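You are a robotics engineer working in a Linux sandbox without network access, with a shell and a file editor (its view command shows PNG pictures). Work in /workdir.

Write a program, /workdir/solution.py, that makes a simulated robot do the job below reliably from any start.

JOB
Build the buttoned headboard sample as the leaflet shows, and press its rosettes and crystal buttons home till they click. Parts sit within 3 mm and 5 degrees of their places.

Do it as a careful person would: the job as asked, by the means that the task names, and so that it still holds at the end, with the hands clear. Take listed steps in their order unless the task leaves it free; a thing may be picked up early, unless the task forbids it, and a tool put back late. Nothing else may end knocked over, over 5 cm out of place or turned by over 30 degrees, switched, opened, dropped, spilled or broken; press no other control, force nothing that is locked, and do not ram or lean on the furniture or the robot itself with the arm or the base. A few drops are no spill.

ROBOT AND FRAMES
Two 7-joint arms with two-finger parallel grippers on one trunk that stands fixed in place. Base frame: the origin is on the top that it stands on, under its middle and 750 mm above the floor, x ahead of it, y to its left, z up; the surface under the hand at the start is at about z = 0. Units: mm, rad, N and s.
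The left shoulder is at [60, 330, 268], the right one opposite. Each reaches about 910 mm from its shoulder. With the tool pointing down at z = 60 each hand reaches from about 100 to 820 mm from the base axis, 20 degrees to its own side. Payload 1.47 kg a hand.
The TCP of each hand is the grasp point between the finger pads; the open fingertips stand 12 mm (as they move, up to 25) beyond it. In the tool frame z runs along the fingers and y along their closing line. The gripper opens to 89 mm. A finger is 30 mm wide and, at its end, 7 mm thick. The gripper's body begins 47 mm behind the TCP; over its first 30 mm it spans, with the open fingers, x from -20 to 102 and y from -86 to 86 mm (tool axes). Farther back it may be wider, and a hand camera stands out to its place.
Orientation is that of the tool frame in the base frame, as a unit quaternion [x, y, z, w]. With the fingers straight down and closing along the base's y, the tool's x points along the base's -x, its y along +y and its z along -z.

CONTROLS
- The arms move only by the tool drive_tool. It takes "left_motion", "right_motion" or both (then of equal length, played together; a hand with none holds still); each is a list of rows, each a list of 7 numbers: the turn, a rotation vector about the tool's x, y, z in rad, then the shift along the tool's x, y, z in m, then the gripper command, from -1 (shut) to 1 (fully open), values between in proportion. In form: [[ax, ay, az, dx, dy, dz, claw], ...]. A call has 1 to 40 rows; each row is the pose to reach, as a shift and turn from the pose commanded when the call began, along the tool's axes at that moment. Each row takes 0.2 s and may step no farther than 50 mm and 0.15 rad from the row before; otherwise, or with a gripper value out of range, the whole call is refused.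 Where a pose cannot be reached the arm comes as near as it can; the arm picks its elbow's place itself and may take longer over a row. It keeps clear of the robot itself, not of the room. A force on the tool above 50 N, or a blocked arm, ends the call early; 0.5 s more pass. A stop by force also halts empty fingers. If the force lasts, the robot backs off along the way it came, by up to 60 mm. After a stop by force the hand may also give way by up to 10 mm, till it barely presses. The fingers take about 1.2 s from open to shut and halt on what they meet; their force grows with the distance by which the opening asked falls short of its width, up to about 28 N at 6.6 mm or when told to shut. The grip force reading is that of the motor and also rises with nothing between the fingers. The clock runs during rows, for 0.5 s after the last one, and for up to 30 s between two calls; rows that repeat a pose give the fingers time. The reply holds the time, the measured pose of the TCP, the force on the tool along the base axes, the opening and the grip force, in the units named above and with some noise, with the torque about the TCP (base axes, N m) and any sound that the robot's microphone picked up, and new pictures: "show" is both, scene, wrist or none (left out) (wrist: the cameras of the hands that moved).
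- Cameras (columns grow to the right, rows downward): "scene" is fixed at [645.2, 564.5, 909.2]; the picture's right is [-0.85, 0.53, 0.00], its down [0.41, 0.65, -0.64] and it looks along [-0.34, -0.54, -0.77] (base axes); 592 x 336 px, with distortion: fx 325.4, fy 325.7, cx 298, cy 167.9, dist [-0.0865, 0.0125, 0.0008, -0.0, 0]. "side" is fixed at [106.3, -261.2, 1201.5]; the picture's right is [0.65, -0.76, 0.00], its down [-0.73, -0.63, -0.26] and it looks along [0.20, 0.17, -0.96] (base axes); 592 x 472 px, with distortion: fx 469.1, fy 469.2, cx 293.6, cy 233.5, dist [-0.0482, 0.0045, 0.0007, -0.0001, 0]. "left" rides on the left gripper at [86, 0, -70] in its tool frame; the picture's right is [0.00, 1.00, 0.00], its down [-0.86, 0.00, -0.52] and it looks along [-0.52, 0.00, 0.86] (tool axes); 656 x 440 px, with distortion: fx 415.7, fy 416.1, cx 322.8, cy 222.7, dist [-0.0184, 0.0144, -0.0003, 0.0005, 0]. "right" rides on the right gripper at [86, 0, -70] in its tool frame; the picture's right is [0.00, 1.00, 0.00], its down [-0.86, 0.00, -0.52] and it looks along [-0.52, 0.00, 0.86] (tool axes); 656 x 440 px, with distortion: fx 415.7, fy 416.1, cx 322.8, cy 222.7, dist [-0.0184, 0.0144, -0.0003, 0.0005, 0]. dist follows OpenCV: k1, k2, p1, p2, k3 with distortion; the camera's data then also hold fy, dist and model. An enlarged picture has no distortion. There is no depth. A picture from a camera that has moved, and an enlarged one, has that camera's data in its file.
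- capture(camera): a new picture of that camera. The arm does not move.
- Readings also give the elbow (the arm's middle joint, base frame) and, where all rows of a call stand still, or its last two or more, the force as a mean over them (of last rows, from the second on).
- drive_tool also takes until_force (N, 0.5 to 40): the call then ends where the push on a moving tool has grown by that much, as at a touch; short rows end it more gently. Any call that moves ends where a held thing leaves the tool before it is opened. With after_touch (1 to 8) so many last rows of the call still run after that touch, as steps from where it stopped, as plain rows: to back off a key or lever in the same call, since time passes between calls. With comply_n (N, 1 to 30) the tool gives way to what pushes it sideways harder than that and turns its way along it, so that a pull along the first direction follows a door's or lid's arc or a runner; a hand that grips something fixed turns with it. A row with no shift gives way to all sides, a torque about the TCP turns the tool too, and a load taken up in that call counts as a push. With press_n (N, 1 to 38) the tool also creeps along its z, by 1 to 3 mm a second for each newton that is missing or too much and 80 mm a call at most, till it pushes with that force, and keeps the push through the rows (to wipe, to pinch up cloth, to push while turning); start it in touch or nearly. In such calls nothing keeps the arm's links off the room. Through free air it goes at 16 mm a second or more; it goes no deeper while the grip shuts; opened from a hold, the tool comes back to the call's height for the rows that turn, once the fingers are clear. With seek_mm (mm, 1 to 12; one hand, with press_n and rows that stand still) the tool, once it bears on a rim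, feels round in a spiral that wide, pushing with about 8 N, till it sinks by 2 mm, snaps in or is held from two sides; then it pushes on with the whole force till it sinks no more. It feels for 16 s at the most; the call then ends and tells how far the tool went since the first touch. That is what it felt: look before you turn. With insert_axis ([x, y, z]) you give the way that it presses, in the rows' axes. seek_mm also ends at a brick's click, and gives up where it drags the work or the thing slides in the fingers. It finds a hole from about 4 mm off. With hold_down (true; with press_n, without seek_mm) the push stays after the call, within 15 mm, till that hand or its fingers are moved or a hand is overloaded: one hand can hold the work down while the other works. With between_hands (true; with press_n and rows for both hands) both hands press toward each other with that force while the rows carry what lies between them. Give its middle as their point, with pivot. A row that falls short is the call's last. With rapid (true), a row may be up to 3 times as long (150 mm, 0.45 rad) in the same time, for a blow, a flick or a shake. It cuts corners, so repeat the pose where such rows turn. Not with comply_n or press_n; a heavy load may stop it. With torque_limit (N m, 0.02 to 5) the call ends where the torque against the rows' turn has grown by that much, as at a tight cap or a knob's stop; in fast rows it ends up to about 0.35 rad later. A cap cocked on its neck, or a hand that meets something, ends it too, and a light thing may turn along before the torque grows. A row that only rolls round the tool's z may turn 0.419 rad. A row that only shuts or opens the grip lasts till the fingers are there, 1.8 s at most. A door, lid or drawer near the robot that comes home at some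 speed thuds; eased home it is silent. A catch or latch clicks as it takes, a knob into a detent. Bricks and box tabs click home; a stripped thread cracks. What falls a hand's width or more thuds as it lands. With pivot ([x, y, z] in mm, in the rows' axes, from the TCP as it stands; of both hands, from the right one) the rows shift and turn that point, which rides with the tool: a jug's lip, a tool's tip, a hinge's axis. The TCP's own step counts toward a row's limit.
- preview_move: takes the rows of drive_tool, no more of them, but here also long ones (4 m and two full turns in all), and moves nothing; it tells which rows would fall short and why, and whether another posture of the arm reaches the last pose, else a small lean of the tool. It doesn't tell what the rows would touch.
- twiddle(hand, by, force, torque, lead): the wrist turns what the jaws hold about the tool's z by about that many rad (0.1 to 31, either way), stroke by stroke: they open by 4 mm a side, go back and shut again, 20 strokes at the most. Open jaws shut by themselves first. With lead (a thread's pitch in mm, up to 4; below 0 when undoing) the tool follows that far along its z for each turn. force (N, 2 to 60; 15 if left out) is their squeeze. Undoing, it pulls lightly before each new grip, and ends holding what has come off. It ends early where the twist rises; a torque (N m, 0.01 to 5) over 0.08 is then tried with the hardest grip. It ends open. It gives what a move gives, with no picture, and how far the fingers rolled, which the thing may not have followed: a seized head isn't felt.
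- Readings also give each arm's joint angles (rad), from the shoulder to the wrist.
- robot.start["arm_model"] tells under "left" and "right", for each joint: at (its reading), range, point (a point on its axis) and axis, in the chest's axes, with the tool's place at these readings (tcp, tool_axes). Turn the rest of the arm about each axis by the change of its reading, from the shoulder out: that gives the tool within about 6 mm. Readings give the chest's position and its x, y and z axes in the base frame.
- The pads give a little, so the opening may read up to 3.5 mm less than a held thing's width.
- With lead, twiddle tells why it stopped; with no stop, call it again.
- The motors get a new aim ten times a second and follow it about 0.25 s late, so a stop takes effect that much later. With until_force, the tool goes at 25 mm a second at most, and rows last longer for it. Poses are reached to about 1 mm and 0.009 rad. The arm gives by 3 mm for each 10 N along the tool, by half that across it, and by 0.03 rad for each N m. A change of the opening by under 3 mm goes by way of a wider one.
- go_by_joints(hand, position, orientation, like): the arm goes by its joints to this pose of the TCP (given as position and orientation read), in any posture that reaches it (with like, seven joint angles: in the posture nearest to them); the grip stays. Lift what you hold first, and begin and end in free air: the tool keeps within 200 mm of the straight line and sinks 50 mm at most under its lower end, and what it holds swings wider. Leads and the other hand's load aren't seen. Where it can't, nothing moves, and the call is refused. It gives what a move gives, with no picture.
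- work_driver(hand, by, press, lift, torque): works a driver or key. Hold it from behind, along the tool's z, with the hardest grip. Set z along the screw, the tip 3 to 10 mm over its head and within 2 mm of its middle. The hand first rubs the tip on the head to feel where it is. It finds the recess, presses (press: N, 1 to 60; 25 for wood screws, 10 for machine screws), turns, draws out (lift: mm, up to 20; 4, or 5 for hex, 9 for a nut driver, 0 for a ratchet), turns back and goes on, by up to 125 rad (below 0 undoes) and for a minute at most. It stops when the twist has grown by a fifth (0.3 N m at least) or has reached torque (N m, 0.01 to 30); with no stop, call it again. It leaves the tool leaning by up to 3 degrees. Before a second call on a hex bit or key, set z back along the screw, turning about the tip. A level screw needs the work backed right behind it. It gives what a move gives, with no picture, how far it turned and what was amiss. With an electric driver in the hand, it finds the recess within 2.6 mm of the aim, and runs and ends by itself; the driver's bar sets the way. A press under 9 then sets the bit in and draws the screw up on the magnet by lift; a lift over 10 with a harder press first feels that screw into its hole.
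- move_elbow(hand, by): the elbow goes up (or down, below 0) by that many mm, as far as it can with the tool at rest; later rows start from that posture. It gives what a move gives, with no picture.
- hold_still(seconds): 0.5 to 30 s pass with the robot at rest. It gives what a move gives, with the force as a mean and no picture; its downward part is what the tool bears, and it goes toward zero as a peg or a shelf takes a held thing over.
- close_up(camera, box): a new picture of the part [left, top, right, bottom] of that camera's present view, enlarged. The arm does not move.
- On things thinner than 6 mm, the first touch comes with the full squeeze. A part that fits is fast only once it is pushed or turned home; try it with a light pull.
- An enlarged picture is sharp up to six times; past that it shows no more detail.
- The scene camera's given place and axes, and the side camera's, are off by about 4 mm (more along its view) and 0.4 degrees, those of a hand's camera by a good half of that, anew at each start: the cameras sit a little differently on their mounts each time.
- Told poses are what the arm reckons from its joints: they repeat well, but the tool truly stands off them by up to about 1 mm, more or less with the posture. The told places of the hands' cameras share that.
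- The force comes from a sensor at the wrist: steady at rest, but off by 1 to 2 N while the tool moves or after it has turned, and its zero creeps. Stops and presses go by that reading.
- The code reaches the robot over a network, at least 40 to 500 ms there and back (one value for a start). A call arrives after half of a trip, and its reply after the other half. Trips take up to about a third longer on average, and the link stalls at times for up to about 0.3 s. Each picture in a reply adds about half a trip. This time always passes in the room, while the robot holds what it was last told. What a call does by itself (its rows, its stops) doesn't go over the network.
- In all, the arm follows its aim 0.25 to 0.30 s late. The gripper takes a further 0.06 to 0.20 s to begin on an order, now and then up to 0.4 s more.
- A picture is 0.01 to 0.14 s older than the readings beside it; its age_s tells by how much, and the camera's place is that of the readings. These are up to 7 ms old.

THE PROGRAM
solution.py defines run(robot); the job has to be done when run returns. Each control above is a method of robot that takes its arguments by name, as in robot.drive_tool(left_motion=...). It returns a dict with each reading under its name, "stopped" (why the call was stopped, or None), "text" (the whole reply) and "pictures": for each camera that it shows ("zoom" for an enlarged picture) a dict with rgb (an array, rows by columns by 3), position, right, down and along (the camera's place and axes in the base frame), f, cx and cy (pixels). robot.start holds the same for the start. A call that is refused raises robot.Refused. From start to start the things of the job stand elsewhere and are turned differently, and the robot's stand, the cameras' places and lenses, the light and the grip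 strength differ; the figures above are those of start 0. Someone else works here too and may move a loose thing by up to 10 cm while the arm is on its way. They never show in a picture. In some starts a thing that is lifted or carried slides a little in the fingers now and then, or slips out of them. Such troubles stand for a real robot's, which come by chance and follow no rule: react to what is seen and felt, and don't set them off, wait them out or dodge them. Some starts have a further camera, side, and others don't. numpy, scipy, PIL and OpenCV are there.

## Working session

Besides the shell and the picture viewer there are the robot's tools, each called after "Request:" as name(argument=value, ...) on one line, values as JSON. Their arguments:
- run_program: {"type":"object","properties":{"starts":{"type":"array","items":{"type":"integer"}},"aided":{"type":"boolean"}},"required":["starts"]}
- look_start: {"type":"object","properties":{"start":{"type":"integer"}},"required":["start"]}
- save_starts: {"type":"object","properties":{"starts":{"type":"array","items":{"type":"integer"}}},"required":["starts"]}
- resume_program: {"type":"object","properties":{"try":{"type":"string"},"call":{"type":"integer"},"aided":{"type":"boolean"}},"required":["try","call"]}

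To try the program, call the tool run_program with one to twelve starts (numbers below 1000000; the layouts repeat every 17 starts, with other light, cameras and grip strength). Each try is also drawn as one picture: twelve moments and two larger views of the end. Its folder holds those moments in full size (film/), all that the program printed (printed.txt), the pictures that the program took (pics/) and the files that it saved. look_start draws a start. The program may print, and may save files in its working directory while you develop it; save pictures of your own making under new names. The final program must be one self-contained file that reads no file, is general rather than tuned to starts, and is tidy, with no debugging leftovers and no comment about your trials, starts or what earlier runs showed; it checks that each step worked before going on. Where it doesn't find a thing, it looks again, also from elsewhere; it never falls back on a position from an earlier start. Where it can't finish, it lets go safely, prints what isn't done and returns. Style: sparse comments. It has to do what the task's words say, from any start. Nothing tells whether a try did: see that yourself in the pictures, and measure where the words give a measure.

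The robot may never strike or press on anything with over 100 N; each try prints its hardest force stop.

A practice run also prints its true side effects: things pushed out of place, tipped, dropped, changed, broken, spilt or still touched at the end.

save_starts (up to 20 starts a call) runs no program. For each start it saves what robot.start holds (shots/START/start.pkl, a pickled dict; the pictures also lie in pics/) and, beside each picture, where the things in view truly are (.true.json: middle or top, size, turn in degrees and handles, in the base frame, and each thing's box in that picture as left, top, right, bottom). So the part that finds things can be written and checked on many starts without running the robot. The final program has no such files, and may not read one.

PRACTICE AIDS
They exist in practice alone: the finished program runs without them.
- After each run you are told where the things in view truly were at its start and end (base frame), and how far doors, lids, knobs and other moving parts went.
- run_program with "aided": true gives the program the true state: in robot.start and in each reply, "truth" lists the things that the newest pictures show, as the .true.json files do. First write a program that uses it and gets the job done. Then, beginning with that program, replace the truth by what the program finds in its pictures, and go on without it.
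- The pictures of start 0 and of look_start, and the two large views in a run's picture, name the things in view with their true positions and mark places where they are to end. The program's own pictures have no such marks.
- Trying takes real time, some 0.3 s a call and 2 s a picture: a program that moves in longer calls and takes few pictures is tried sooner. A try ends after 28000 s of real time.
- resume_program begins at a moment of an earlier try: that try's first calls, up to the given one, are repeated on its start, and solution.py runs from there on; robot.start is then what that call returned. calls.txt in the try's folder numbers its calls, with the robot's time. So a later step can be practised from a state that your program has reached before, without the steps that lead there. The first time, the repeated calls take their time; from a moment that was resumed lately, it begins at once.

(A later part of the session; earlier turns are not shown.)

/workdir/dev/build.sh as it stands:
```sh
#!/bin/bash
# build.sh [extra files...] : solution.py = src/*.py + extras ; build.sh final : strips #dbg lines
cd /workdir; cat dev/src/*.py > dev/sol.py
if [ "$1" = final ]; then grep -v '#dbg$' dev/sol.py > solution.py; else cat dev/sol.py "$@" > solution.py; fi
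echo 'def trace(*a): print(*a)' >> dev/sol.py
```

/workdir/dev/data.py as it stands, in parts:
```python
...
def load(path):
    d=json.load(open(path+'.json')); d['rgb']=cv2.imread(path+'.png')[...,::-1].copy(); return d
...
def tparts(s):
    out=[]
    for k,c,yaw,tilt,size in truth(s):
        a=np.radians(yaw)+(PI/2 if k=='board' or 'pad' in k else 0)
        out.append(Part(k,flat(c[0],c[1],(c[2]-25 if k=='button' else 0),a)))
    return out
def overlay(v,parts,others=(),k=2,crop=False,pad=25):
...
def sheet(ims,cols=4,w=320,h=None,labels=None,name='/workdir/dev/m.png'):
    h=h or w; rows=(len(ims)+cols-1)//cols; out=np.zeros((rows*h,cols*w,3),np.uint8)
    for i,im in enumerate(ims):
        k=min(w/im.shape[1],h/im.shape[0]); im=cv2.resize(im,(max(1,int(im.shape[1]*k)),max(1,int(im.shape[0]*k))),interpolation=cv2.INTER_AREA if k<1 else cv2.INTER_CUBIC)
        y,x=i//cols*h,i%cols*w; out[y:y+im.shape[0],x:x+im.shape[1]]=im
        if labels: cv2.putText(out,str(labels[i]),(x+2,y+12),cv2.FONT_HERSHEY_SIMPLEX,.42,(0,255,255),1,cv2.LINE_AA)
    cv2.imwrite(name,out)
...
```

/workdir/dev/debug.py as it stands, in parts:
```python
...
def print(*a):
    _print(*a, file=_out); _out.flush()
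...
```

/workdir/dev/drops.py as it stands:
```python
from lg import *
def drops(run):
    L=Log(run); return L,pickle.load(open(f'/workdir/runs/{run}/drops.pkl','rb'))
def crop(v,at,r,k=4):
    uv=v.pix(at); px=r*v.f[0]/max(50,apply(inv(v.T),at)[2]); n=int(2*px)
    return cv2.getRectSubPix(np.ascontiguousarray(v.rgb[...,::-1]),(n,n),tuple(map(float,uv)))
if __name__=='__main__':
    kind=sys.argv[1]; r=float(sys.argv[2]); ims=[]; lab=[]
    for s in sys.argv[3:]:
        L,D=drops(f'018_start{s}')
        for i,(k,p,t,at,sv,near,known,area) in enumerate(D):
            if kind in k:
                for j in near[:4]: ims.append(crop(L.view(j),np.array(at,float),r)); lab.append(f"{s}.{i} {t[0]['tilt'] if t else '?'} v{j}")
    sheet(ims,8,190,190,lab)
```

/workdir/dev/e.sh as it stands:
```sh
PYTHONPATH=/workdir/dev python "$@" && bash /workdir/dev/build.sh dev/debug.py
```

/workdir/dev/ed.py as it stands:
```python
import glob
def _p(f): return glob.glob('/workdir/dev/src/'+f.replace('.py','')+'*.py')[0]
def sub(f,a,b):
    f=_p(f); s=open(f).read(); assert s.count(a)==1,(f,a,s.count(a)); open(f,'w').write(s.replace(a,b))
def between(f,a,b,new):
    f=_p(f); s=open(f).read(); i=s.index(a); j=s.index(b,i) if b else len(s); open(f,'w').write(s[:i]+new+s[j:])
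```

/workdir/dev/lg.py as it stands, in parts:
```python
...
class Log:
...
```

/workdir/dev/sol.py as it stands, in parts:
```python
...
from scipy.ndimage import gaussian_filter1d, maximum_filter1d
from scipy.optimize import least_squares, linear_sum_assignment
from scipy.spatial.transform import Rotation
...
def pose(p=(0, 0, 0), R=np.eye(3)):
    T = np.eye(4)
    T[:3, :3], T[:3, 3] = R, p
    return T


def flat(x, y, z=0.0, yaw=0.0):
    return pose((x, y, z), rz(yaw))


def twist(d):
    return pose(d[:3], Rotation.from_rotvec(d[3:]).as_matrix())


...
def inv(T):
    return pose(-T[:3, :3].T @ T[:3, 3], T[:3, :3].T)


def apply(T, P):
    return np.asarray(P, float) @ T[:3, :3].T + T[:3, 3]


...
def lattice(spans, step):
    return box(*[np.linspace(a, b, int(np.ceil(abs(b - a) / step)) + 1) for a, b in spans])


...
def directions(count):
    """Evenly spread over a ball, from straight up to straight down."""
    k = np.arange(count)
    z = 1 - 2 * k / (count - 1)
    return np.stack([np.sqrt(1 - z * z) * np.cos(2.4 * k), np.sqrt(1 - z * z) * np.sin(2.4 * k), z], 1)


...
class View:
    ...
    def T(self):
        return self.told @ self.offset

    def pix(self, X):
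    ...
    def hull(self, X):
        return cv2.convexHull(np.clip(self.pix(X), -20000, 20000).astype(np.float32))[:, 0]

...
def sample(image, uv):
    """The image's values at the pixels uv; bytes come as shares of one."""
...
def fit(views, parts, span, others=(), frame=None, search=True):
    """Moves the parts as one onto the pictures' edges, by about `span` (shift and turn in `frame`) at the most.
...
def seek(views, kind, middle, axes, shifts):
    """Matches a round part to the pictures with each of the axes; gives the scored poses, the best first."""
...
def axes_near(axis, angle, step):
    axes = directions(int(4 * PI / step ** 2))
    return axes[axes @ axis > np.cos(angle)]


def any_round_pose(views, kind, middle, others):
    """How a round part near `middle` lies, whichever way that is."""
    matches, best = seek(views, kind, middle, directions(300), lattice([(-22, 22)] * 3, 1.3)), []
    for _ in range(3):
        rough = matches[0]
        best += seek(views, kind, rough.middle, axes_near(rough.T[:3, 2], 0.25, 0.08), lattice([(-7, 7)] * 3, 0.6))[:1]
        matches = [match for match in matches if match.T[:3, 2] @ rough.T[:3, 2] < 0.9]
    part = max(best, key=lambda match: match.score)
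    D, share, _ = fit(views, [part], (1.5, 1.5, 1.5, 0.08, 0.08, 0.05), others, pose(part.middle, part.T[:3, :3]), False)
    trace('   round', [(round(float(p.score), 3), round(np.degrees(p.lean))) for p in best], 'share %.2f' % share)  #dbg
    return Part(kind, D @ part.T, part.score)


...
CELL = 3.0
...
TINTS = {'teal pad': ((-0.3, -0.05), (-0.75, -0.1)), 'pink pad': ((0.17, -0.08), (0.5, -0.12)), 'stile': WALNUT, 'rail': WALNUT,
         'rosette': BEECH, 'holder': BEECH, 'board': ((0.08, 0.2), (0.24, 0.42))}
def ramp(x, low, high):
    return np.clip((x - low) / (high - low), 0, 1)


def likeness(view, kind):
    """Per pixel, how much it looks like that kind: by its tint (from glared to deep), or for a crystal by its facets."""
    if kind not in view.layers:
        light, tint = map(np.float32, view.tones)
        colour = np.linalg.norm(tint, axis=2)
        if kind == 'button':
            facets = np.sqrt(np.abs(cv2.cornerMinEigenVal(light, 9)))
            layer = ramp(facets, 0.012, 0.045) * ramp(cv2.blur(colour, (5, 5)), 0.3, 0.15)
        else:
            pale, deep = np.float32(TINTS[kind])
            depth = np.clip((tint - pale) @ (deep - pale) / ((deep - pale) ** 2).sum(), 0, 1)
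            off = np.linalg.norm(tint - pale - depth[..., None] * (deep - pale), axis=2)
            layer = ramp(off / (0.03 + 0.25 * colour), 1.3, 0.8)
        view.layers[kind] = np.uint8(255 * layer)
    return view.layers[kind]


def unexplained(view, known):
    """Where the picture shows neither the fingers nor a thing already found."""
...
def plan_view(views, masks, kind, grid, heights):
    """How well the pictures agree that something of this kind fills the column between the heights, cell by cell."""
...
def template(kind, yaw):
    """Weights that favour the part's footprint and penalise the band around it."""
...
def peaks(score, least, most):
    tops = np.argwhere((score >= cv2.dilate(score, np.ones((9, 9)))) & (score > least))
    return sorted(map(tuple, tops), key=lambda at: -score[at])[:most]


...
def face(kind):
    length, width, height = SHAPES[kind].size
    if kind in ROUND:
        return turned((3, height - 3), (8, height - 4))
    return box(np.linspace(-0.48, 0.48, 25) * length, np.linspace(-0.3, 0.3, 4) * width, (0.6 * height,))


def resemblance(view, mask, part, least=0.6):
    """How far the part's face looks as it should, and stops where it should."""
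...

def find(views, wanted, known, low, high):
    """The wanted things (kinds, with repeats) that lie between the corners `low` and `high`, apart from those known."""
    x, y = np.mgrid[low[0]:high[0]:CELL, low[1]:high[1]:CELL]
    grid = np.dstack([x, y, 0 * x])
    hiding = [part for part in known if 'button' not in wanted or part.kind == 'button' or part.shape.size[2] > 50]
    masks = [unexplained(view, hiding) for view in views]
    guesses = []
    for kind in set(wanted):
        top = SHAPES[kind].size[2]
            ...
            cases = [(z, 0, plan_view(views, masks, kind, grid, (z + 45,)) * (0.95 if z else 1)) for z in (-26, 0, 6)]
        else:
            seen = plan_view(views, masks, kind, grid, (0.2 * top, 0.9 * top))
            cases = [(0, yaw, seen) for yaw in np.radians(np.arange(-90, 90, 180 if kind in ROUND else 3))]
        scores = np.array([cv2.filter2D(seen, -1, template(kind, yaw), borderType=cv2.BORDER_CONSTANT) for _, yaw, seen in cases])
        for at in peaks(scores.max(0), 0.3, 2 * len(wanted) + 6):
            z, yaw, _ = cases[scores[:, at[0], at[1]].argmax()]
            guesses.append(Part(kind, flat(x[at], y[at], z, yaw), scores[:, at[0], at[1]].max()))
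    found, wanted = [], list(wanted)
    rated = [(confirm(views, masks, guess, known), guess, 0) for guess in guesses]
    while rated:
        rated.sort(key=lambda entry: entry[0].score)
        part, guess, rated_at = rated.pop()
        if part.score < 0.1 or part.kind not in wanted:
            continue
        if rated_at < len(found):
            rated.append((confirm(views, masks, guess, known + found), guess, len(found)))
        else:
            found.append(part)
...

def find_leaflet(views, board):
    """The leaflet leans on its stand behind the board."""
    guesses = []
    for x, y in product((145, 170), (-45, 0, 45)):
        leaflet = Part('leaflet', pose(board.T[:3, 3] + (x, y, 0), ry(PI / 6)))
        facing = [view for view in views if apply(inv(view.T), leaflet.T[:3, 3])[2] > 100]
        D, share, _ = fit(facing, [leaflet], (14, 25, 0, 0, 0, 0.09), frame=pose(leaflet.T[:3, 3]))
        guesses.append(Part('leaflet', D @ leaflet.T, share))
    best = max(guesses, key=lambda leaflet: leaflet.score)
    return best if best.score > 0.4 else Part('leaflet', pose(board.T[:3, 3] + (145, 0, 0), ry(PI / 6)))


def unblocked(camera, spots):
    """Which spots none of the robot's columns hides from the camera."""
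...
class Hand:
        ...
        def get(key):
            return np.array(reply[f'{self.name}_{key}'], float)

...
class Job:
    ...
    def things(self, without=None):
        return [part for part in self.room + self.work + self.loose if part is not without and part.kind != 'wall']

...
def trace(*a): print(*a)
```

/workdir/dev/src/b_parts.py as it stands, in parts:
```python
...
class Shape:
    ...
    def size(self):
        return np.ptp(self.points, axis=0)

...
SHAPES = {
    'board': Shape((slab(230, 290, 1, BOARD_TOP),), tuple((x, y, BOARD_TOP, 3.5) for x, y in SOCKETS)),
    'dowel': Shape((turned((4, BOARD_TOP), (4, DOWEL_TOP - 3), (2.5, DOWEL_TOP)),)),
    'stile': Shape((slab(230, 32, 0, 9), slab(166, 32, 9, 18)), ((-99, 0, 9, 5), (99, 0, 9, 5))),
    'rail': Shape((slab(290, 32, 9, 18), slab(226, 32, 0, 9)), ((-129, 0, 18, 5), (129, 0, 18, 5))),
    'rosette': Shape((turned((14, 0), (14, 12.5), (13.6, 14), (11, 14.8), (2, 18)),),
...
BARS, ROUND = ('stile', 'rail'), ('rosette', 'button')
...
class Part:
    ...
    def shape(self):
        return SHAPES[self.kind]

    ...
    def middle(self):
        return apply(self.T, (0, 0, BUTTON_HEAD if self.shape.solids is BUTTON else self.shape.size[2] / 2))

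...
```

View /workdir/dev/m.png

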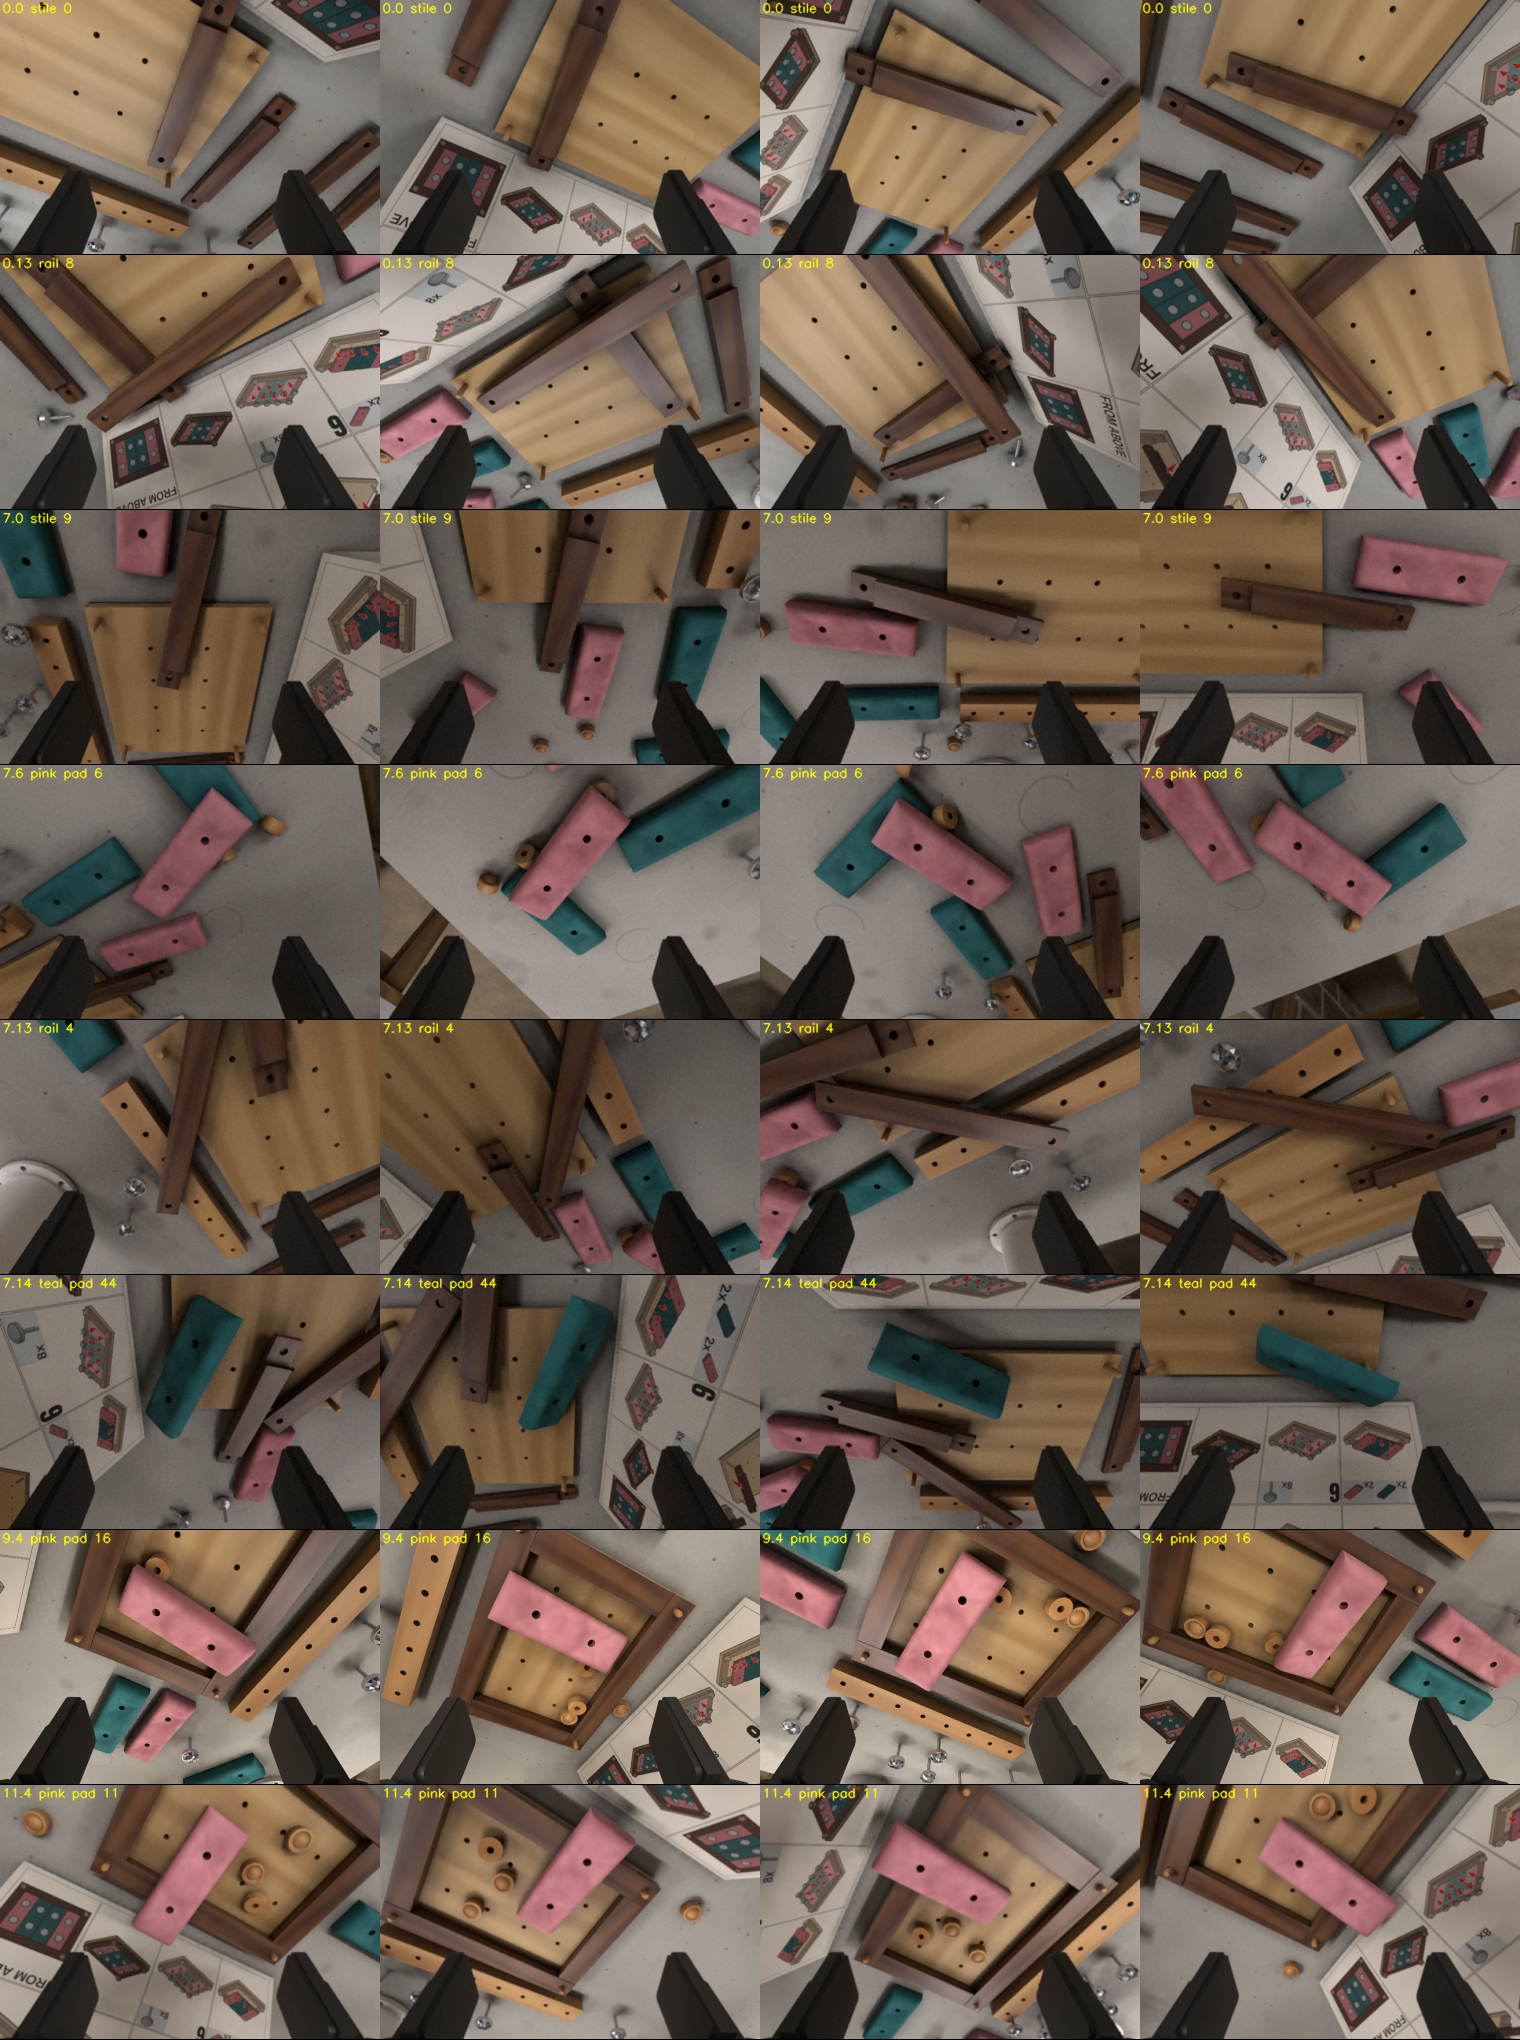

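```bash
cd /workdir/dev; python -c "import scipy,cv2,numpy;print(scipy.__version__,cv2.__version__,numpy.__version__)"; cat > /tmp/e1.py <<'E'
from ed import *
sub('a_geo','from scipy.optimize import least_squares,','from scipy.optimize import differential_evolution, least_squares,')
between('e_fit','def any_round_pose',None,'''def any_round_pose(views, guess, others):
    """How a round part near the guess lies, whichever way that is."""
    kind = 'crystal' if guess.kind == 'button' else guess.kind
    matches, fits = seek(views, kind, guess.middle, directions(300), lattice([(-22, 22)] * 3, 1.3)), []
    for _ in range(3):
        axis = matches[0].T[:3, 2]
        part = seek(views, kind, matches[0].middle, axes_near(axis, 0.25, 0.08), lattice([(-7, 7)] * 3, 0.6))[0]
        D, share, _ = fit(views, [part], (1.5, 1.5, 1.5, 0.08, 0.08, 0.05), others, pose(part.middle, part.T[:3, :3]), False)
        fits.append(Part(guess.kind, D @ part.T, share * np.sqrt(part.score / (0.16 if kind == 'crystal' else 0.3))))
        matches = [match for match in matches if match.T[:3, 2] @ axis < 0.9]
        trace('   round', fits[-1].middle, 'lean %.0f match %.3f share %.2f' % (np.degrees(part.lean), part.score, share))  #dbg
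    return max(fits, key=lambda part: part.score)


''')
between('f_find','def find(views','    found, wanted = [], list(wanted)','''def guesses(views, masks, kind, low, high, floors, most):
    """Places between the corners where the pictures' colours suggest this kind, standing at one of the heights."""
    x, y = np.mgrid[low[0]:high[0]:CELL, low[1]:high[1]:CELL]
    grid, top = np.dstack([x, y, 0 * x]), SHAPES[kind].size[2]
    score, best = np.zeros(x.shape, np.float32), np.zeros(x.shape + (2,))
    for z in floors:
        seen = plan_view(views, masks, kind, grid, (z + 45,) if kind == 'button' else (z + 0.2 * top, z + 0.9 * top))
        for yaw in np.radians(np.arange(-90, 90, 180 if kind in ROUND else 3)):
            match = cv2.filter2D(seen, -1, template(kind, yaw), borderType=cv2.BORDER_CONSTANT) * (0.95 if z else 1)
            best[match > score], score = (z, yaw), np.maximum(match, score)
    return [Part(kind, flat(x[at], y[at], *best[at]), score[at]) for at in peaks(score, 0.15, most)]


def find(views, wanted, known, low, high):
    """The wanted things (kinds, with repeats) that stand on the table between the corners, apart from those known."""
    hiding = [part for part in known if 'button' not in wanted or part.kind == 'button' or part.shape.size[2] > 50]
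    masks = [unexplained(view, hiding) for view in views]
    rough = [guess for kind in set(wanted) for guess in
             guesses(views, masks, kind, low, high, (-26, 0, 6) if kind == 'button' else (0,), 2 * len(wanted) + 6)]
''')
sub('f_find','for guess in guesses]\n    while rated','for guess in rough if guess.score > 0.3]\n    while rated')
sub('f_find','''def find_leaflet(views, board):
    """The leaflet leans on its stand behind the board."""
    guesses = []
''','''def lookalikes(kind, things):
    return [thing for thing in things if thing.kind == kind or thing.shape.size[2] > 50 or kind in TINTS and TINTS.get(thing.kind) == TINTS[kind]]


def suspects(views, kind, known, low, high):
    """Where a part that has fallen may lie, on the table or on other things."""
    masks = [unexplained(view, lookalikes(kind, known)) for view in views]
    return guesses(views, masks, kind, low, high, (-30, -15, 0, 12) if kind == 'button' else (0, 18, 36), 12)


def match_colour(views, part, others, span, frame):
    """Moves a bar or pad, by up to `span` in `frame`, till it covers most of its own colour."""
    fields = [np.float32((likeness(view, part.kind) / 255 - 0.45) * (unexplained(view, lookalikes(part.kind, others)) > 0))[::2, ::2]
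              for view in views]

    def moved(x):
        return frame @ twist(x * span) @ inv(frame) @ part.T

    def loss(x):
        points, total = apply(moved(x), part.shape.points), 0.0
        for view, field in zip(views, fields):
            mask = cv2.fillConvexPoly(np.zeros(field.shape, np.uint8), np.int32(view.hull(points) * 8), 1, shift=4)
            total -= field[mask > 0].sum()
        return total

    best = differential_evolution(loss, [(-1, 1)] * 6, popsize=7, maxiter=60, tol=0.002, x0=np.zeros(6), seed=0, polish=False)
    return Part(part.kind, moved(best.x))


def any_long_pose(views, guess, others):
    """How a bar or pad near the guess lies, flat or aslant."""
    part = match_colour(views, guess, others, (50, 25, 30, 0.9, 0.4, 0.25), pose(guess.middle, guess.T[:3, :3]))
    fits, frame = [], pose(part.middle, part.T[:3, :3])
    for roll in (0, -0.25, 0.25):
        start = Part(part.kind, frame @ twist([0, 0, 0, roll, 0, 0]) @ inv(frame) @ part.T)
        D, share, _ = fit(views, [start], (5, 3, 4, 0.15, 0.03, 0.02), others, frame)
        fits.append(Part(part.kind, D @ start.T, share))
    part = max(fits, key=lambda part: part.score)
    trace('   long', [round(float(p.score), 2) for p in fits], [round(float(resemblance(view, view.clear, part, 0.3)), 2) for view in views])  #dbg
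    part.score *= np.median([resemblance(view, view.clear, part, 0.3) for view in views]) ** 0.5
    return part


def find_leaflet(views, board):
    """The leaflet leans on its stand behind the board."""
    fits = []
''')
sub('f_find',"guesses.append(Part('leaflet'","fits.append(Part('leaflet'")
sub('f_find',"best = max(guesses, key=lambda leaflet","best = max(fits, key=lambda leaflet")
E
bash e.sh /tmp/e1.py; cat > t22.py <<'E'
from drops import *
import time,os
ims=[]; lab=[]
res={}
for f in ('res_button0.pkl','res_rosette0.pkl'): res.update(pickle.load(open(f,'rb')))
LONG=pickle.load(open('res_long.pkl','rb')) if os.path.exists('res_long.pkl') else {}
def known_at(s,D,i):
    K=[Part(*a) for a in D[i][6]]; out=[]
    for p in K:
        for j in range(i):
            if D[j][0]==p.kind and np.allclose(p.T[:2,3],D[j][3][:2],atol=.01) and (str(s),j) in {**res,**LONG}: p=Part(p.kind,{**res,**LONG}[str(s),j])
        out.append(p)
    return out
if __name__=='__main__':
  for s in sys.argv[2:]:
    L,D=drops(f'018_start{s}')
    for i,(k,p,t,at,sv,near,known,area) in enumerate(D):
        if (k in ROUND)!=(sys.argv[1]=='round') or (s,i) in [('0',5),('11',5)]: continue
        K=known_at(s,D,i); t0=time.time(); S=[L.view(j) for j in sv]
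        tr=Part(k,res[s,i]).middle if k in ROUND and (s,i)!=('9',3) else np.array(at,float)
        G=suspects(S,k,K,*area); r=next((n for n,g in enumerate(G) if np.linalg.norm(g.middle[:2]-tr[:2])<(25 if k in ROUND else 60)),None)
        print(s,i,k,t and t[0]['tilt'],'rank',r,r is not None and G[r].middle-tr,[round(float(g.score),2) for g in G[:6]],'%.1fs'%(time.time()-t0),flush=True)
        if k not in ROUND and r is not None:
            V=[L.view(j) for j in near]; t0=time.time(); f=any_long_pose(V,G[r],K); LONG[s,i]=f.T
            print('    ->',f.middle-tr,'lean %.0f score %.2f %.1fs'%(np.degrees(f.lean),f.score,time.time()-t0))
            for v in V[:2]: ims.append(overlay(v,[f],K,k=2,crop=True,pad=10)); lab.append(f'{s}.{i} {f.score:.2f}')
  if ims: sheet(ims,6,250,250,lab); pickle.dump(LONG,open('res_long.pkl','wb'))
E
(python t22.py long 0 7 9 11 > a.txt 2>&1 &  python t22.py round 0 7 9 11 4 6 > b.txt 2>&1; wait); cat a.txt b.txt
```

```text
1.16.1 4.12.0 2.3.5
0 0 stile 0 rank 0 [-8.11 -1.38  0.  ] [0.82, 0.52, 0.36, 0.35] 1.0s
   long [0.75, 0.74, 0.76] [0.99, 0.96, 0.77, 0.94]
    -> [-0.06 -0.11 -0.13] lean 2 score 0.74 1.5s
0 1 rail 0 rank 0 [-2.99 -1.22  0.  ] [0.97, 0.36, 0.33, 0.19, 0.17, 0.17] 0.9s
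   long [0.68, 0.67, 0.45] [0.97, 1.0, 0.97, 1.0]
    -> [-0.56 -0.41 -0.34] lean 1 score 0.67 1.5s
0 6 pink pad 0 rank 0 [-0.96  0.93 -0.5 ] [0.97] 0.8s
   long [0.76, 0.77, 0.78] [1.0, 1.0, 0.99, 1.0]
    -> [-0.13  0.49  0.02] lean 1 score 0.78 1.2s
0 13 rail 8 rank 0 [-0.24 -2.91  3.  ] [0.76, 0.59, 0.27, 0.2, 0.2, 0.17] 0.9s
   long [0.79, 0.79, 0.81] [1.0, 0.9, 0.99, 0.92]
    -> [-0.79 -0.31 -0.39] lean 8 score 0.79 1.4s
0 14 teal pad 0 rank 0 [-0.07 -1.24 -0.5 ] [0.91] 0.8s
   long [0.81, 0.82, 0.8] [1.0, 1.0, 1.0, 1.0]
    -> [-0.57  0.39 -0.2 ] lean 0 score 0.82 1.1s
7 0 stile 9 rank 0 [ 0.43 -2.22  0.  ] [0.82, 0.59, 0.52, 0.28, 0.27, 0.26] 0.9s
   long [0.75, 0.74, 0.75] [0.99, 0.99, 0.9, 1.0]
    -> [ 0.05  0.3  -0.55] lean 9 score 0.75 1.4s
7 1 rail 0 rank 0 [ 1.77 -0.08  0.  ] [0.97, 0.29, 0.2, 0.2, 0.2, 0.2] 0.8s
   long [0.7, 0.65, 0.69] [1.0, 1.0, 1.0, 1.0]
    -> [ 0.09 -0.44 -0.44] lean 1 score 0.70 1.1s
7 6 pink pad 6 rank 0 [ 0.89 -0.34 -3.5 ] [0.93] 0.6s
   long [0.66, 0.65, 0.65] [1.0, 1.0, 1.0, 1.0]
    -> [0.25 0.39 0.27] lean 6 score 0.66 1.4s
7 13 rail 4 rank 0 [ 1.43  2.57 12.  ] [0.77, 0.56, 0.56, 0.56, 0.56, 0.56] 0.9s
   long [0.73, 0.75, 0.54] [1.0, 0.61, 0.62, 0.56]
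    -> [ 0.51  0.01 -0.79] lean 3 score 0.59 1.5s
7 14 teal pad 44 rank 0 [  5.73  -6.14 -33.5 ] [0.68] 0.9s
   long [0.71, 0.7, 0.72] [1.0, 1.0, 1.0, 1.0]
    -> [ 0.77 -0.16 -0.58] lean 43 score 0.72 1.5s
9 4 pink pad 16 rank 0 [-4.63 -2.6   2.5 ] [0.88] 0.8s
   long [0.8, 0.77, 0.79] [1.0, 1.0, 1.0, 1.0]
    -> [-0.9   0.01  1.01] lean 15 score 0.80 1.7s
11 4 pink pad 11 rank 0 [-1.6  -2.61  3.5 ] [0.89] 0.8s
   long [0.69, 0.7, 0.69] [1.0, 1.0, 1.0, 1.0]
    -> [ 0.12 -1.2   1.01] lean 10 score 0.70 1.3s
0 2 rosette 0 rank 0 [-0.42 -0.01 -0.62] [0.99, 0.78, 0.76, 0.73, 0.7, 0.7] 0.4s
0 3 rosette 180 rank 0 [ 0.97 -3.41 -0.43] [0.85, 0.84, 0.76, 0.73, 0.72, 0.68] 0.4s
0 4 rosette 0 rank 0 [-2.56 -1.45 -0.75] [0.99, 0.79, 0.62, 0.62, 0.59, 0.59] 0.5s
0 7 button 147 rank 0 [ 9.37  4.2  -0.6 ] [0.65, 0.43, 0.42, 0.41, 0.39, 0.38] 0.4s
0 8 button [] rank 0 [-2.7  -0.4  -0.86] [0.78, 0.53, 0.43, 0.42, 0.41, 0.41] 0.4s
0 9 button [] rank 0 [ 2.41  4.14 -0.68] [0.7, 0.51, 0.48, 0.37, 0.36, 0.36] 0.3s
0 10 button 147 rank 0 [-2.96  1.11 -0.45] [0.7, 0.52, 0.44, 0.44, 0.4, 0.38] 0.4s
0 11 button [] rank 0 [ 3.59 -0.43 -5.2 ] [0.8, 0.42, 0.41, 0.39, 0.38, 0.37] 0.3s
0 12 button [] rank 0 [ 4.45  1.05 -5.13] [0.73, 0.51, 0.49, 0.44, 0.43, 0.42] 0.4s
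7 2 rosette 0 rank 0 [-2.32 -0.26 -0.05] [0.99, 0.71, 0.71, 0.7, 0.68, 0.65] 0.3s
7 3 rosette 120 rank 0 [ 0.14  1.35 -7.32] [0.9, 0.7, 0.63, 0.63, 0.62, 0.57] 0.3s
7 4 rosette 180 rank 0 [ 0.16 -3.28 -0.18] [0.97, 0.83, 0.81, 0.79, 0.79, 0.51] 0.4s
7 5 rosette 85 rank 0 [-1.02  2.06 -4.55] [0.94, 0.73, 0.68, 0.66, 0.62, 0.61] 0.3s
7 7 button [] rank 0 [ 1.04 -2.4  -5.08] [0.68, 0.65, 0.52, 0.44, 0.44, 0.44] 0.3s
7 8 button [] rank 0 [-4.46  2.2   0.29] [0.62, 0.62, 0.55, 0.52, 0.5, 0.47] 0.3s
7 9 button [] rank 0 [-1.14  7.31  1.48] [0.61, 0.58, 0.58, 0.49, 0.49, 0.46] 0.3s
7 10 button 147 rank 0 [-2.74 -1.78  0.14] [0.71, 0.53, 0.49, 0.47, 0.44, 0.41] 0.2s
7 11 button 180 rank 0 [-3.95  0.19  0.66] [0.71, 0.63, 0.49, 0.45, 0.33, 0.32] 0.3s
7 12 button [] rank 0 [-3.48 -2.31  9.84] [0.64, 0.54, 0.51, 0.47, 0.46, 0.44] 0.3s
9 0 rosette 0 rank 10 [ 19.18 -11.   -18.53] [0.63, 0.59, 0.58, 0.57, 0.55, 0.54] 0.4s
9 1 rosette 161 rank None False [0.58, 0.57, 0.57, 0.56, 0.55, 0.55] 0.3s
9 2 rosette 0 rank 0 [ 2.01 -2.11 -0.62] [0.88, 0.61, 0.56, 0.54, 0.53, 0.52] 0.3s
9 3 rosette 180 rank 6 [12.41 -5.77  0.  ] [0.62, 0.58, 0.53, 0.52, 0.51, 0.51] 0.4s
11 0 rosette 0 rank None False [0.65, 0.61, 0.59, 0.58, 0.56, 0.55] 0.4s
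11 1 rosette 0 rank 0 [-3.92  1.55 -0.33] [0.98, 0.65, 0.65, 0.61, 0.58, 0.58] 0.3s
11 2 rosette 161 rank None False [0.59, 0.56, 0.56, 0.56, 0.56, 0.54] 0.4s
11 3 rosette 0 rank None False [0.61, 0.58, 0.54, 0.53, 0.53, 0.52] 0.4s
4 0 button 180 rank 0 [  2.41   4.53 -12.5 ] [0.82, 0.54, 0.49, 0.46, 0.38, 0.35] 0.3s
4 1 button [] rank 0 [ 2.18  7.09 -0.6 ] [0.73, 0.48, 0.46, 0.43, 0.38, 0.32] 0.3s
4 2 button [] rank 0 [ 0.16  3.88 -6.9 ] [0.78, 0.54, 0.45, 0.44, 0.43, 0.39] 0.3s
4 3 button [] rank 0 [ 1.22  0.51 -0.6 ] [0.7, 0.6, 0.5, 0.46, 0.45, 0.42] 0.2s
4 4 button 71 rank 0 [-2.14 -4.2  -5.16] [0.72, 0.72, 0.7, 0.68, 0.63, 0.5] 0.3s
4 5 button 118 rank 1 [  0.62  -3.01 -12.31] [0.73, 0.67, 0.52, 0.47, 0.42, 0.41] 0.3s
6 0 button [] rank 0 [ 0.3   0.81 -1.42] [0.78, 0.52, 0.35, 0.33, 0.31, 0.3] 0.3s
6 1 button [] rank 1 [-2.2  -1.31 15.34] [0.77, 0.77, 0.38, 0.37, 0.36, 0.33] 0.3s
6 2 button 71 rank 0 [ 1.41  2.4  -5.58] [0.78, 0.62, 0.57, 0.52, 0.52, 0.48] 0.3s
6 3 button [] rank 0 [-1.    2.32 -6.82] [0.79, 0.56, 0.3, 0.3, 0.28, 0.28] 0.3s
6 4 button [] rank 1 [  2.07 -23.29   0.99] [0.68, 0.61, 0.58, 0.57, 0.47, 0.41] 0.3s
6 5 button [] rank 0 [-4.26 -2.41  1.99] [0.8, 0.75, 0.61, 0.61, 0.6, 0.51] 0.3s
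```

```bash
cd /workdir/dev; cat > t23.py <<'E'
from t22 import *
ims=[]
for s,i in [('9',3),('11',3)]:
    L,D=drops(f'018_start{s}'); k,p,t,at,sv,near,known,area=D[i]; K=known_at(s,D,i); b=[p for p in K if p.kind=='board'][0]
    S=sorted([L.view(j) for j in sv],key=lambda v:-sample(v.clear,v.pix(apply(b.T,lattice([(-100,100),(-130,130),(18,18)],20)))).mean())[:2]
    for v in S:
        l,t=map(np.float32,v.tones); h=np.arctan2(t[...,0],t[...,1])
        ims+=[v.rgb[...,::-1],cv2.applyColorMap(np.uint8(ramp(h,.2,1.2)*255),cv2.COLORMAP_TURBO),np.dstack([likeness(v,'rosette')]*3)]
sheet(ims,3,500,335)
E
python t23.py
```

```text
(no output)
```

View /workdir/dev/m.png

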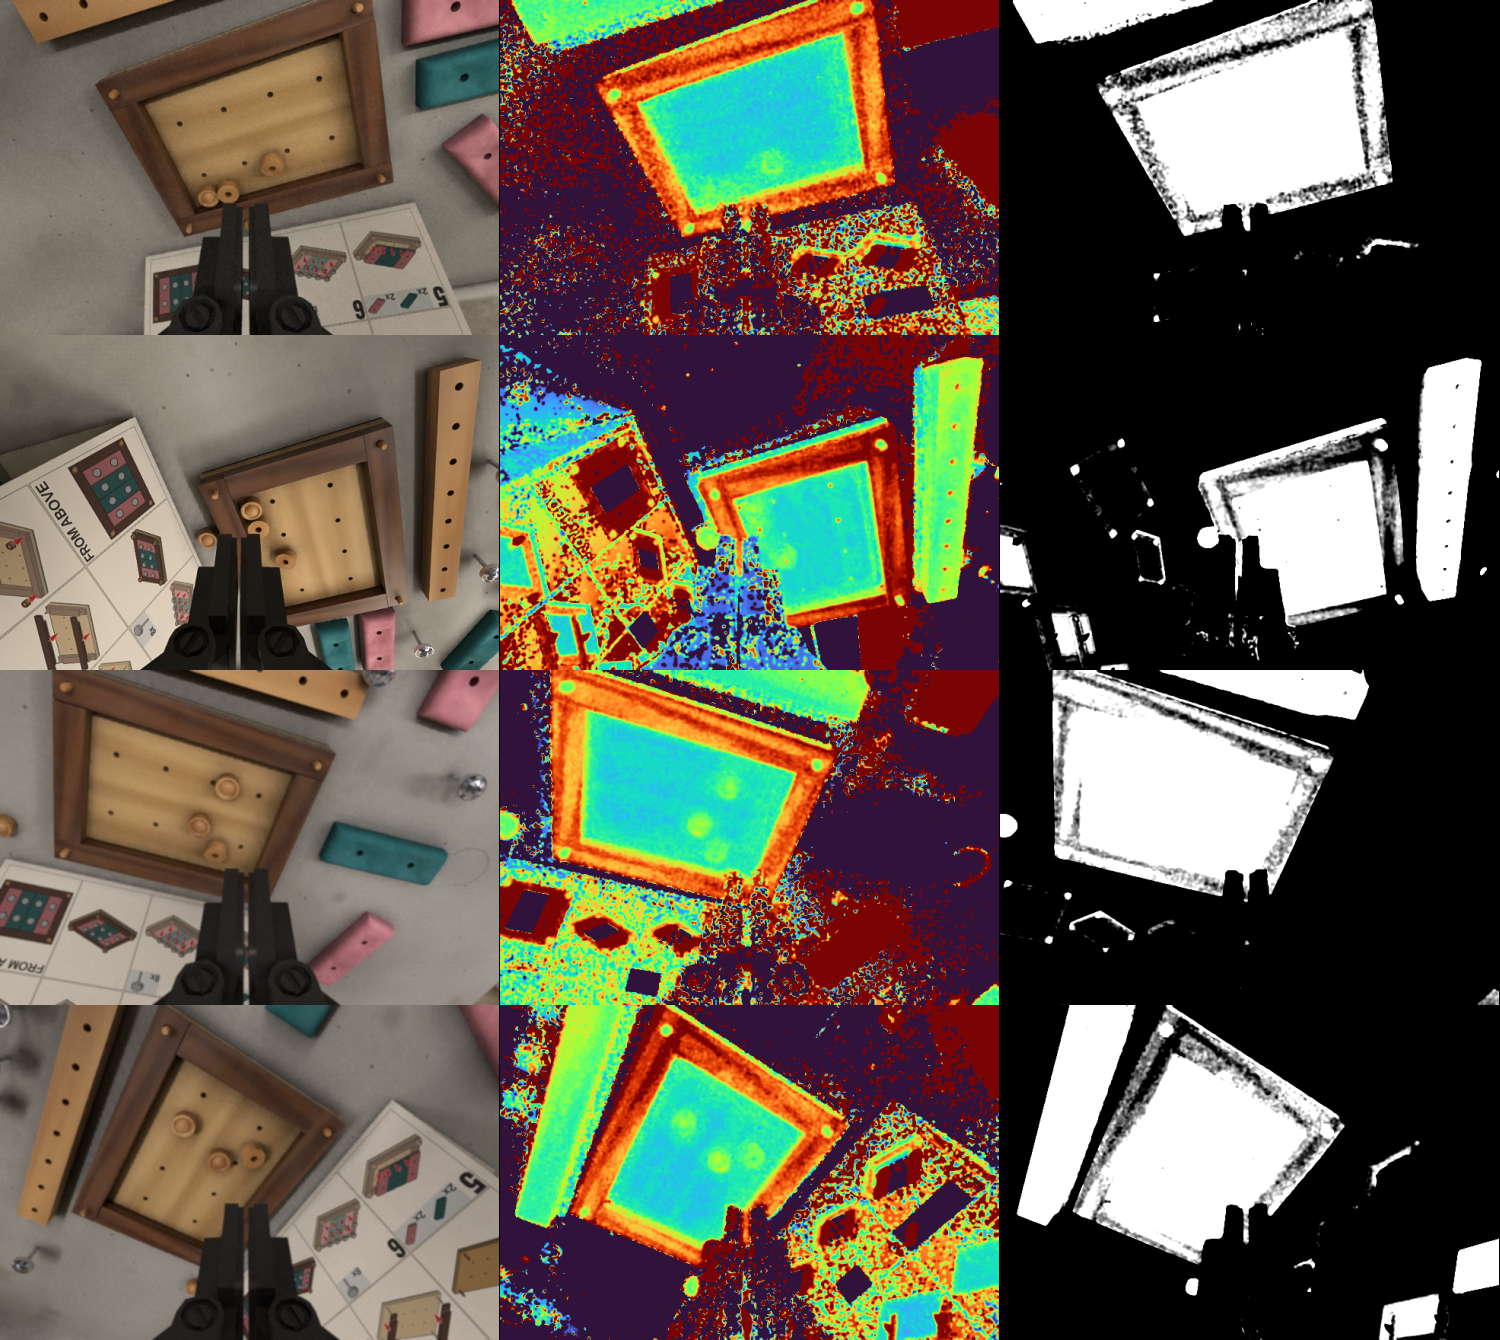

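```bash
cd /workdir/dev; ls ../runs/009_start0 ../runs/006_start12; cat > t24.py <<'E'
from lg import *
for run in ['018_start0','018_start7','018_start9','018_start11','018_start4','018_start6','017_start1','017_start2','017_start3','017_start5','017_start12']:
    L=Log(run); s=int(run.split('start')[1]); P=tparts(s); R=[];B=[]
    for i in sorted(L.raw)[:30]:
        v=L.view(i); l,t=map(np.float32,v.tones); h=np.arctan2(t[...,0],t[...,1])
        for p in P:
            if p.kind in('rosette','board'):
                X=apply(p.T,face('rosette') if p.kind=='rosette' else lattice([(-60,60),(-100,100),(18,18)],15)); uv=v.pix(X)
                if sample(v.clear,uv).min()>.99 and unblocked(v.T,X).all() and np.linalg.norm(X[0]-v.T[:3,3])<600: (R if p.kind=='rosette' else B).append(np.median(sample(h,uv)))
    print(run,len(R),np.percentile(R,[0,10,50,90,100]),len(B),np.percentile(B,[0,10,50,90,100]))
E
python t24.py
```

```text
../runs/006_start12:
calls.txt
film
film.png
pics
printed.txt
solution.py

../runs/009_start0:
calls.txt
film
film.png
pics
printed.txt
solution.py
truth.pkl
018_start0 24 [0.63 0.64 0.66 0.69 0.71] 2 [0.49 0.49 0.5  0.5  0.5 ]
018_start7 19 [0.63 0.64 0.66 0.74 0.77] 6 [0.52 0.52 0.53 0.54 0.54]
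018_start9 28 [0.61 0.61 0.62 0.68 0.69] 5 [0.48 0.48 0.48 0.55 0.56]
018_start11 20 [0.64 0.65 0.68 0.69 0.71] 5 [0.5  0.51 0.52 0.55 0.56]
018_start4 30 [0.62 0.64 0.67 0.69 0.73] 5 [0.48 0.48 0.49 0.56 0.56]
018_start6 27 [0.58 0.6  0.62 0.64 0.69] 4 [0.48 0.48 0.49 0.55 0.57]
017_start1 29 [0.62 0.64 0.66 0.68 0.7 ] 2 [0.48 0.49 0.49 0.49 0.49]
017_start2 18 [0.61 0.61 0.62 0.66 0.7 ] 1 [0.5 0.5 0.5 0.5 0.5]
017_start3 26 [0.65 0.65 0.66 0.69 0.77] 3 [0.51 0.51 0.52 0.59 0.61]
017_start5 21 [0.62 0.63 0.67 0.71 0.77] 2 [0.49 0.49 0.49 0.5  0.5 ]
017_start12 21 [0.62 0.63 0.64 0.68 0.74] 3 [0.5  0.5  0.51 0.51 0.52]
```

```bash
cd /workdir/dev; cat t16.py; cat > /tmp/e1.py <<'E'
from ed import *
sub('f_find','''            layer = ramp(off / (0.03 + 0.25 * colour), 1.3, 0.8)
''','''            layer = ramp(off / (0.03 + 0.25 * colour), 1.3, 0.8)
        if kind == 'rosette':
            hue = cv2.blur(np.arctan2(tint[..., 0], tint[..., 1]), (3, 3))
            layer *= ramp(hue, 0.51, 0.6) * ramp(hue, 0.94, 0.8)
''')
E
bash e.sh /tmp/e1.py; python t22.py round 0 7 9 11 | grep rosette
```

```text
from lg import *
import time,resource
L=Log(sys.argv[1]); ids=sorted(i for i in L.raw if i<=76); V=[L.view(i) for i in ids]
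s=pickle.load(open('/workdir/shots/0/start.pkl','rb'))
class R: start=s
J=Job(R); t=time.time()
J.board=find(V[:6],['board'],ROBOT,(0,-700),(800,900))[0]; J.leaflet=find_leaflet(V[:6],J.board)
J.holder=find(V,['holder'],J.things(),*J.table())[0]; J.take_stock(V,*J.table())
print(len(V),J.missing,time.time()-t,resource.getrusage(0).ru_maxrss/1024)
for p in J.loose: print(p.kind,p.middle,round(p.score,2),end='; ')
0 2 rosette 0 rank 0 [ 2.58 -0.01 -0.62] [0.99, 0.57, 0.56, 0.55, 0.51, 0.51] 0.3s
0 3 rosette 180 rank 0 [-2.03 -0.41 -0.43] [0.86, 0.6, 0.54, 0.47, 0.47, 0.45] 0.3s
0 4 rosette 0 rank 0 [ 0.44  1.55 -0.75] [0.99, 0.38, 0.37, 0.31, 0.29, 0.29] 0.4s
7 2 rosette 0 rank 0 [-2.32 -0.26 -0.05] [0.99, 0.7, 0.61, 0.49, 0.44, 0.37] 0.4s
7 3 rosette 120 rank 0 [ 0.14  1.35 -7.32] [0.78, 0.45, 0.43, 0.39, 0.36, 0.32] 0.3s
7 4 rosette 180 rank 0 [-2.84 -0.28 -0.18] [0.95, 0.52, 0.41, 0.41, 0.38, 0.37] 0.4s
7 5 rosette 85 rank 0 [-1.02  2.06 -4.55] [0.89, 0.4, 0.39, 0.38, 0.38, 0.35] 0.3s
9 0 rosette 0 rank 0 [ 7.18 -2.   -0.53] [0.63, 0.57, 0.47, 0.46, 0.44, 0.44] 0.4s
9 1 rosette 161 rank 0 [-0.21 -3.86 -0.47] [0.72, 0.54, 0.54, 0.51, 0.48, 0.43] 0.3s
9 2 rosette 0 rank 0 [ 2.01 -2.11 -0.62] [0.94, 0.51, 0.49, 0.49, 0.49, 0.49] 0.3s
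9 3 rosette 180 rank 0 [6.41 0.23 0.  ] [0.65, 0.48, 0.46, 0.44, 0.44, 0.43] 0.4s
11 0 rosette 0 rank 0 [ -1.1   -8.29 -18.8 ] [0.63, 0.57, 0.54, 0.5, 0.49, 0.49] 0.4s
11 1 rosette 0 rank 0 [-3.92  1.55 -0.33] [0.98, 0.5, 0.48, 0.47, 0.47, 0.47] 0.3s
11 2 rosette 161 rank 0 [-1.49  0.74 -0.68] [0.6, 0.5, 0.49, 0.48, 0.47, 0.47] 0.4s
11 3 rosette 0 rank 0 [-2.92 -2.32 -0.67] [0.73, 0.49, 0.46, 0.41, 0.41, 0.41] 0.4s
```

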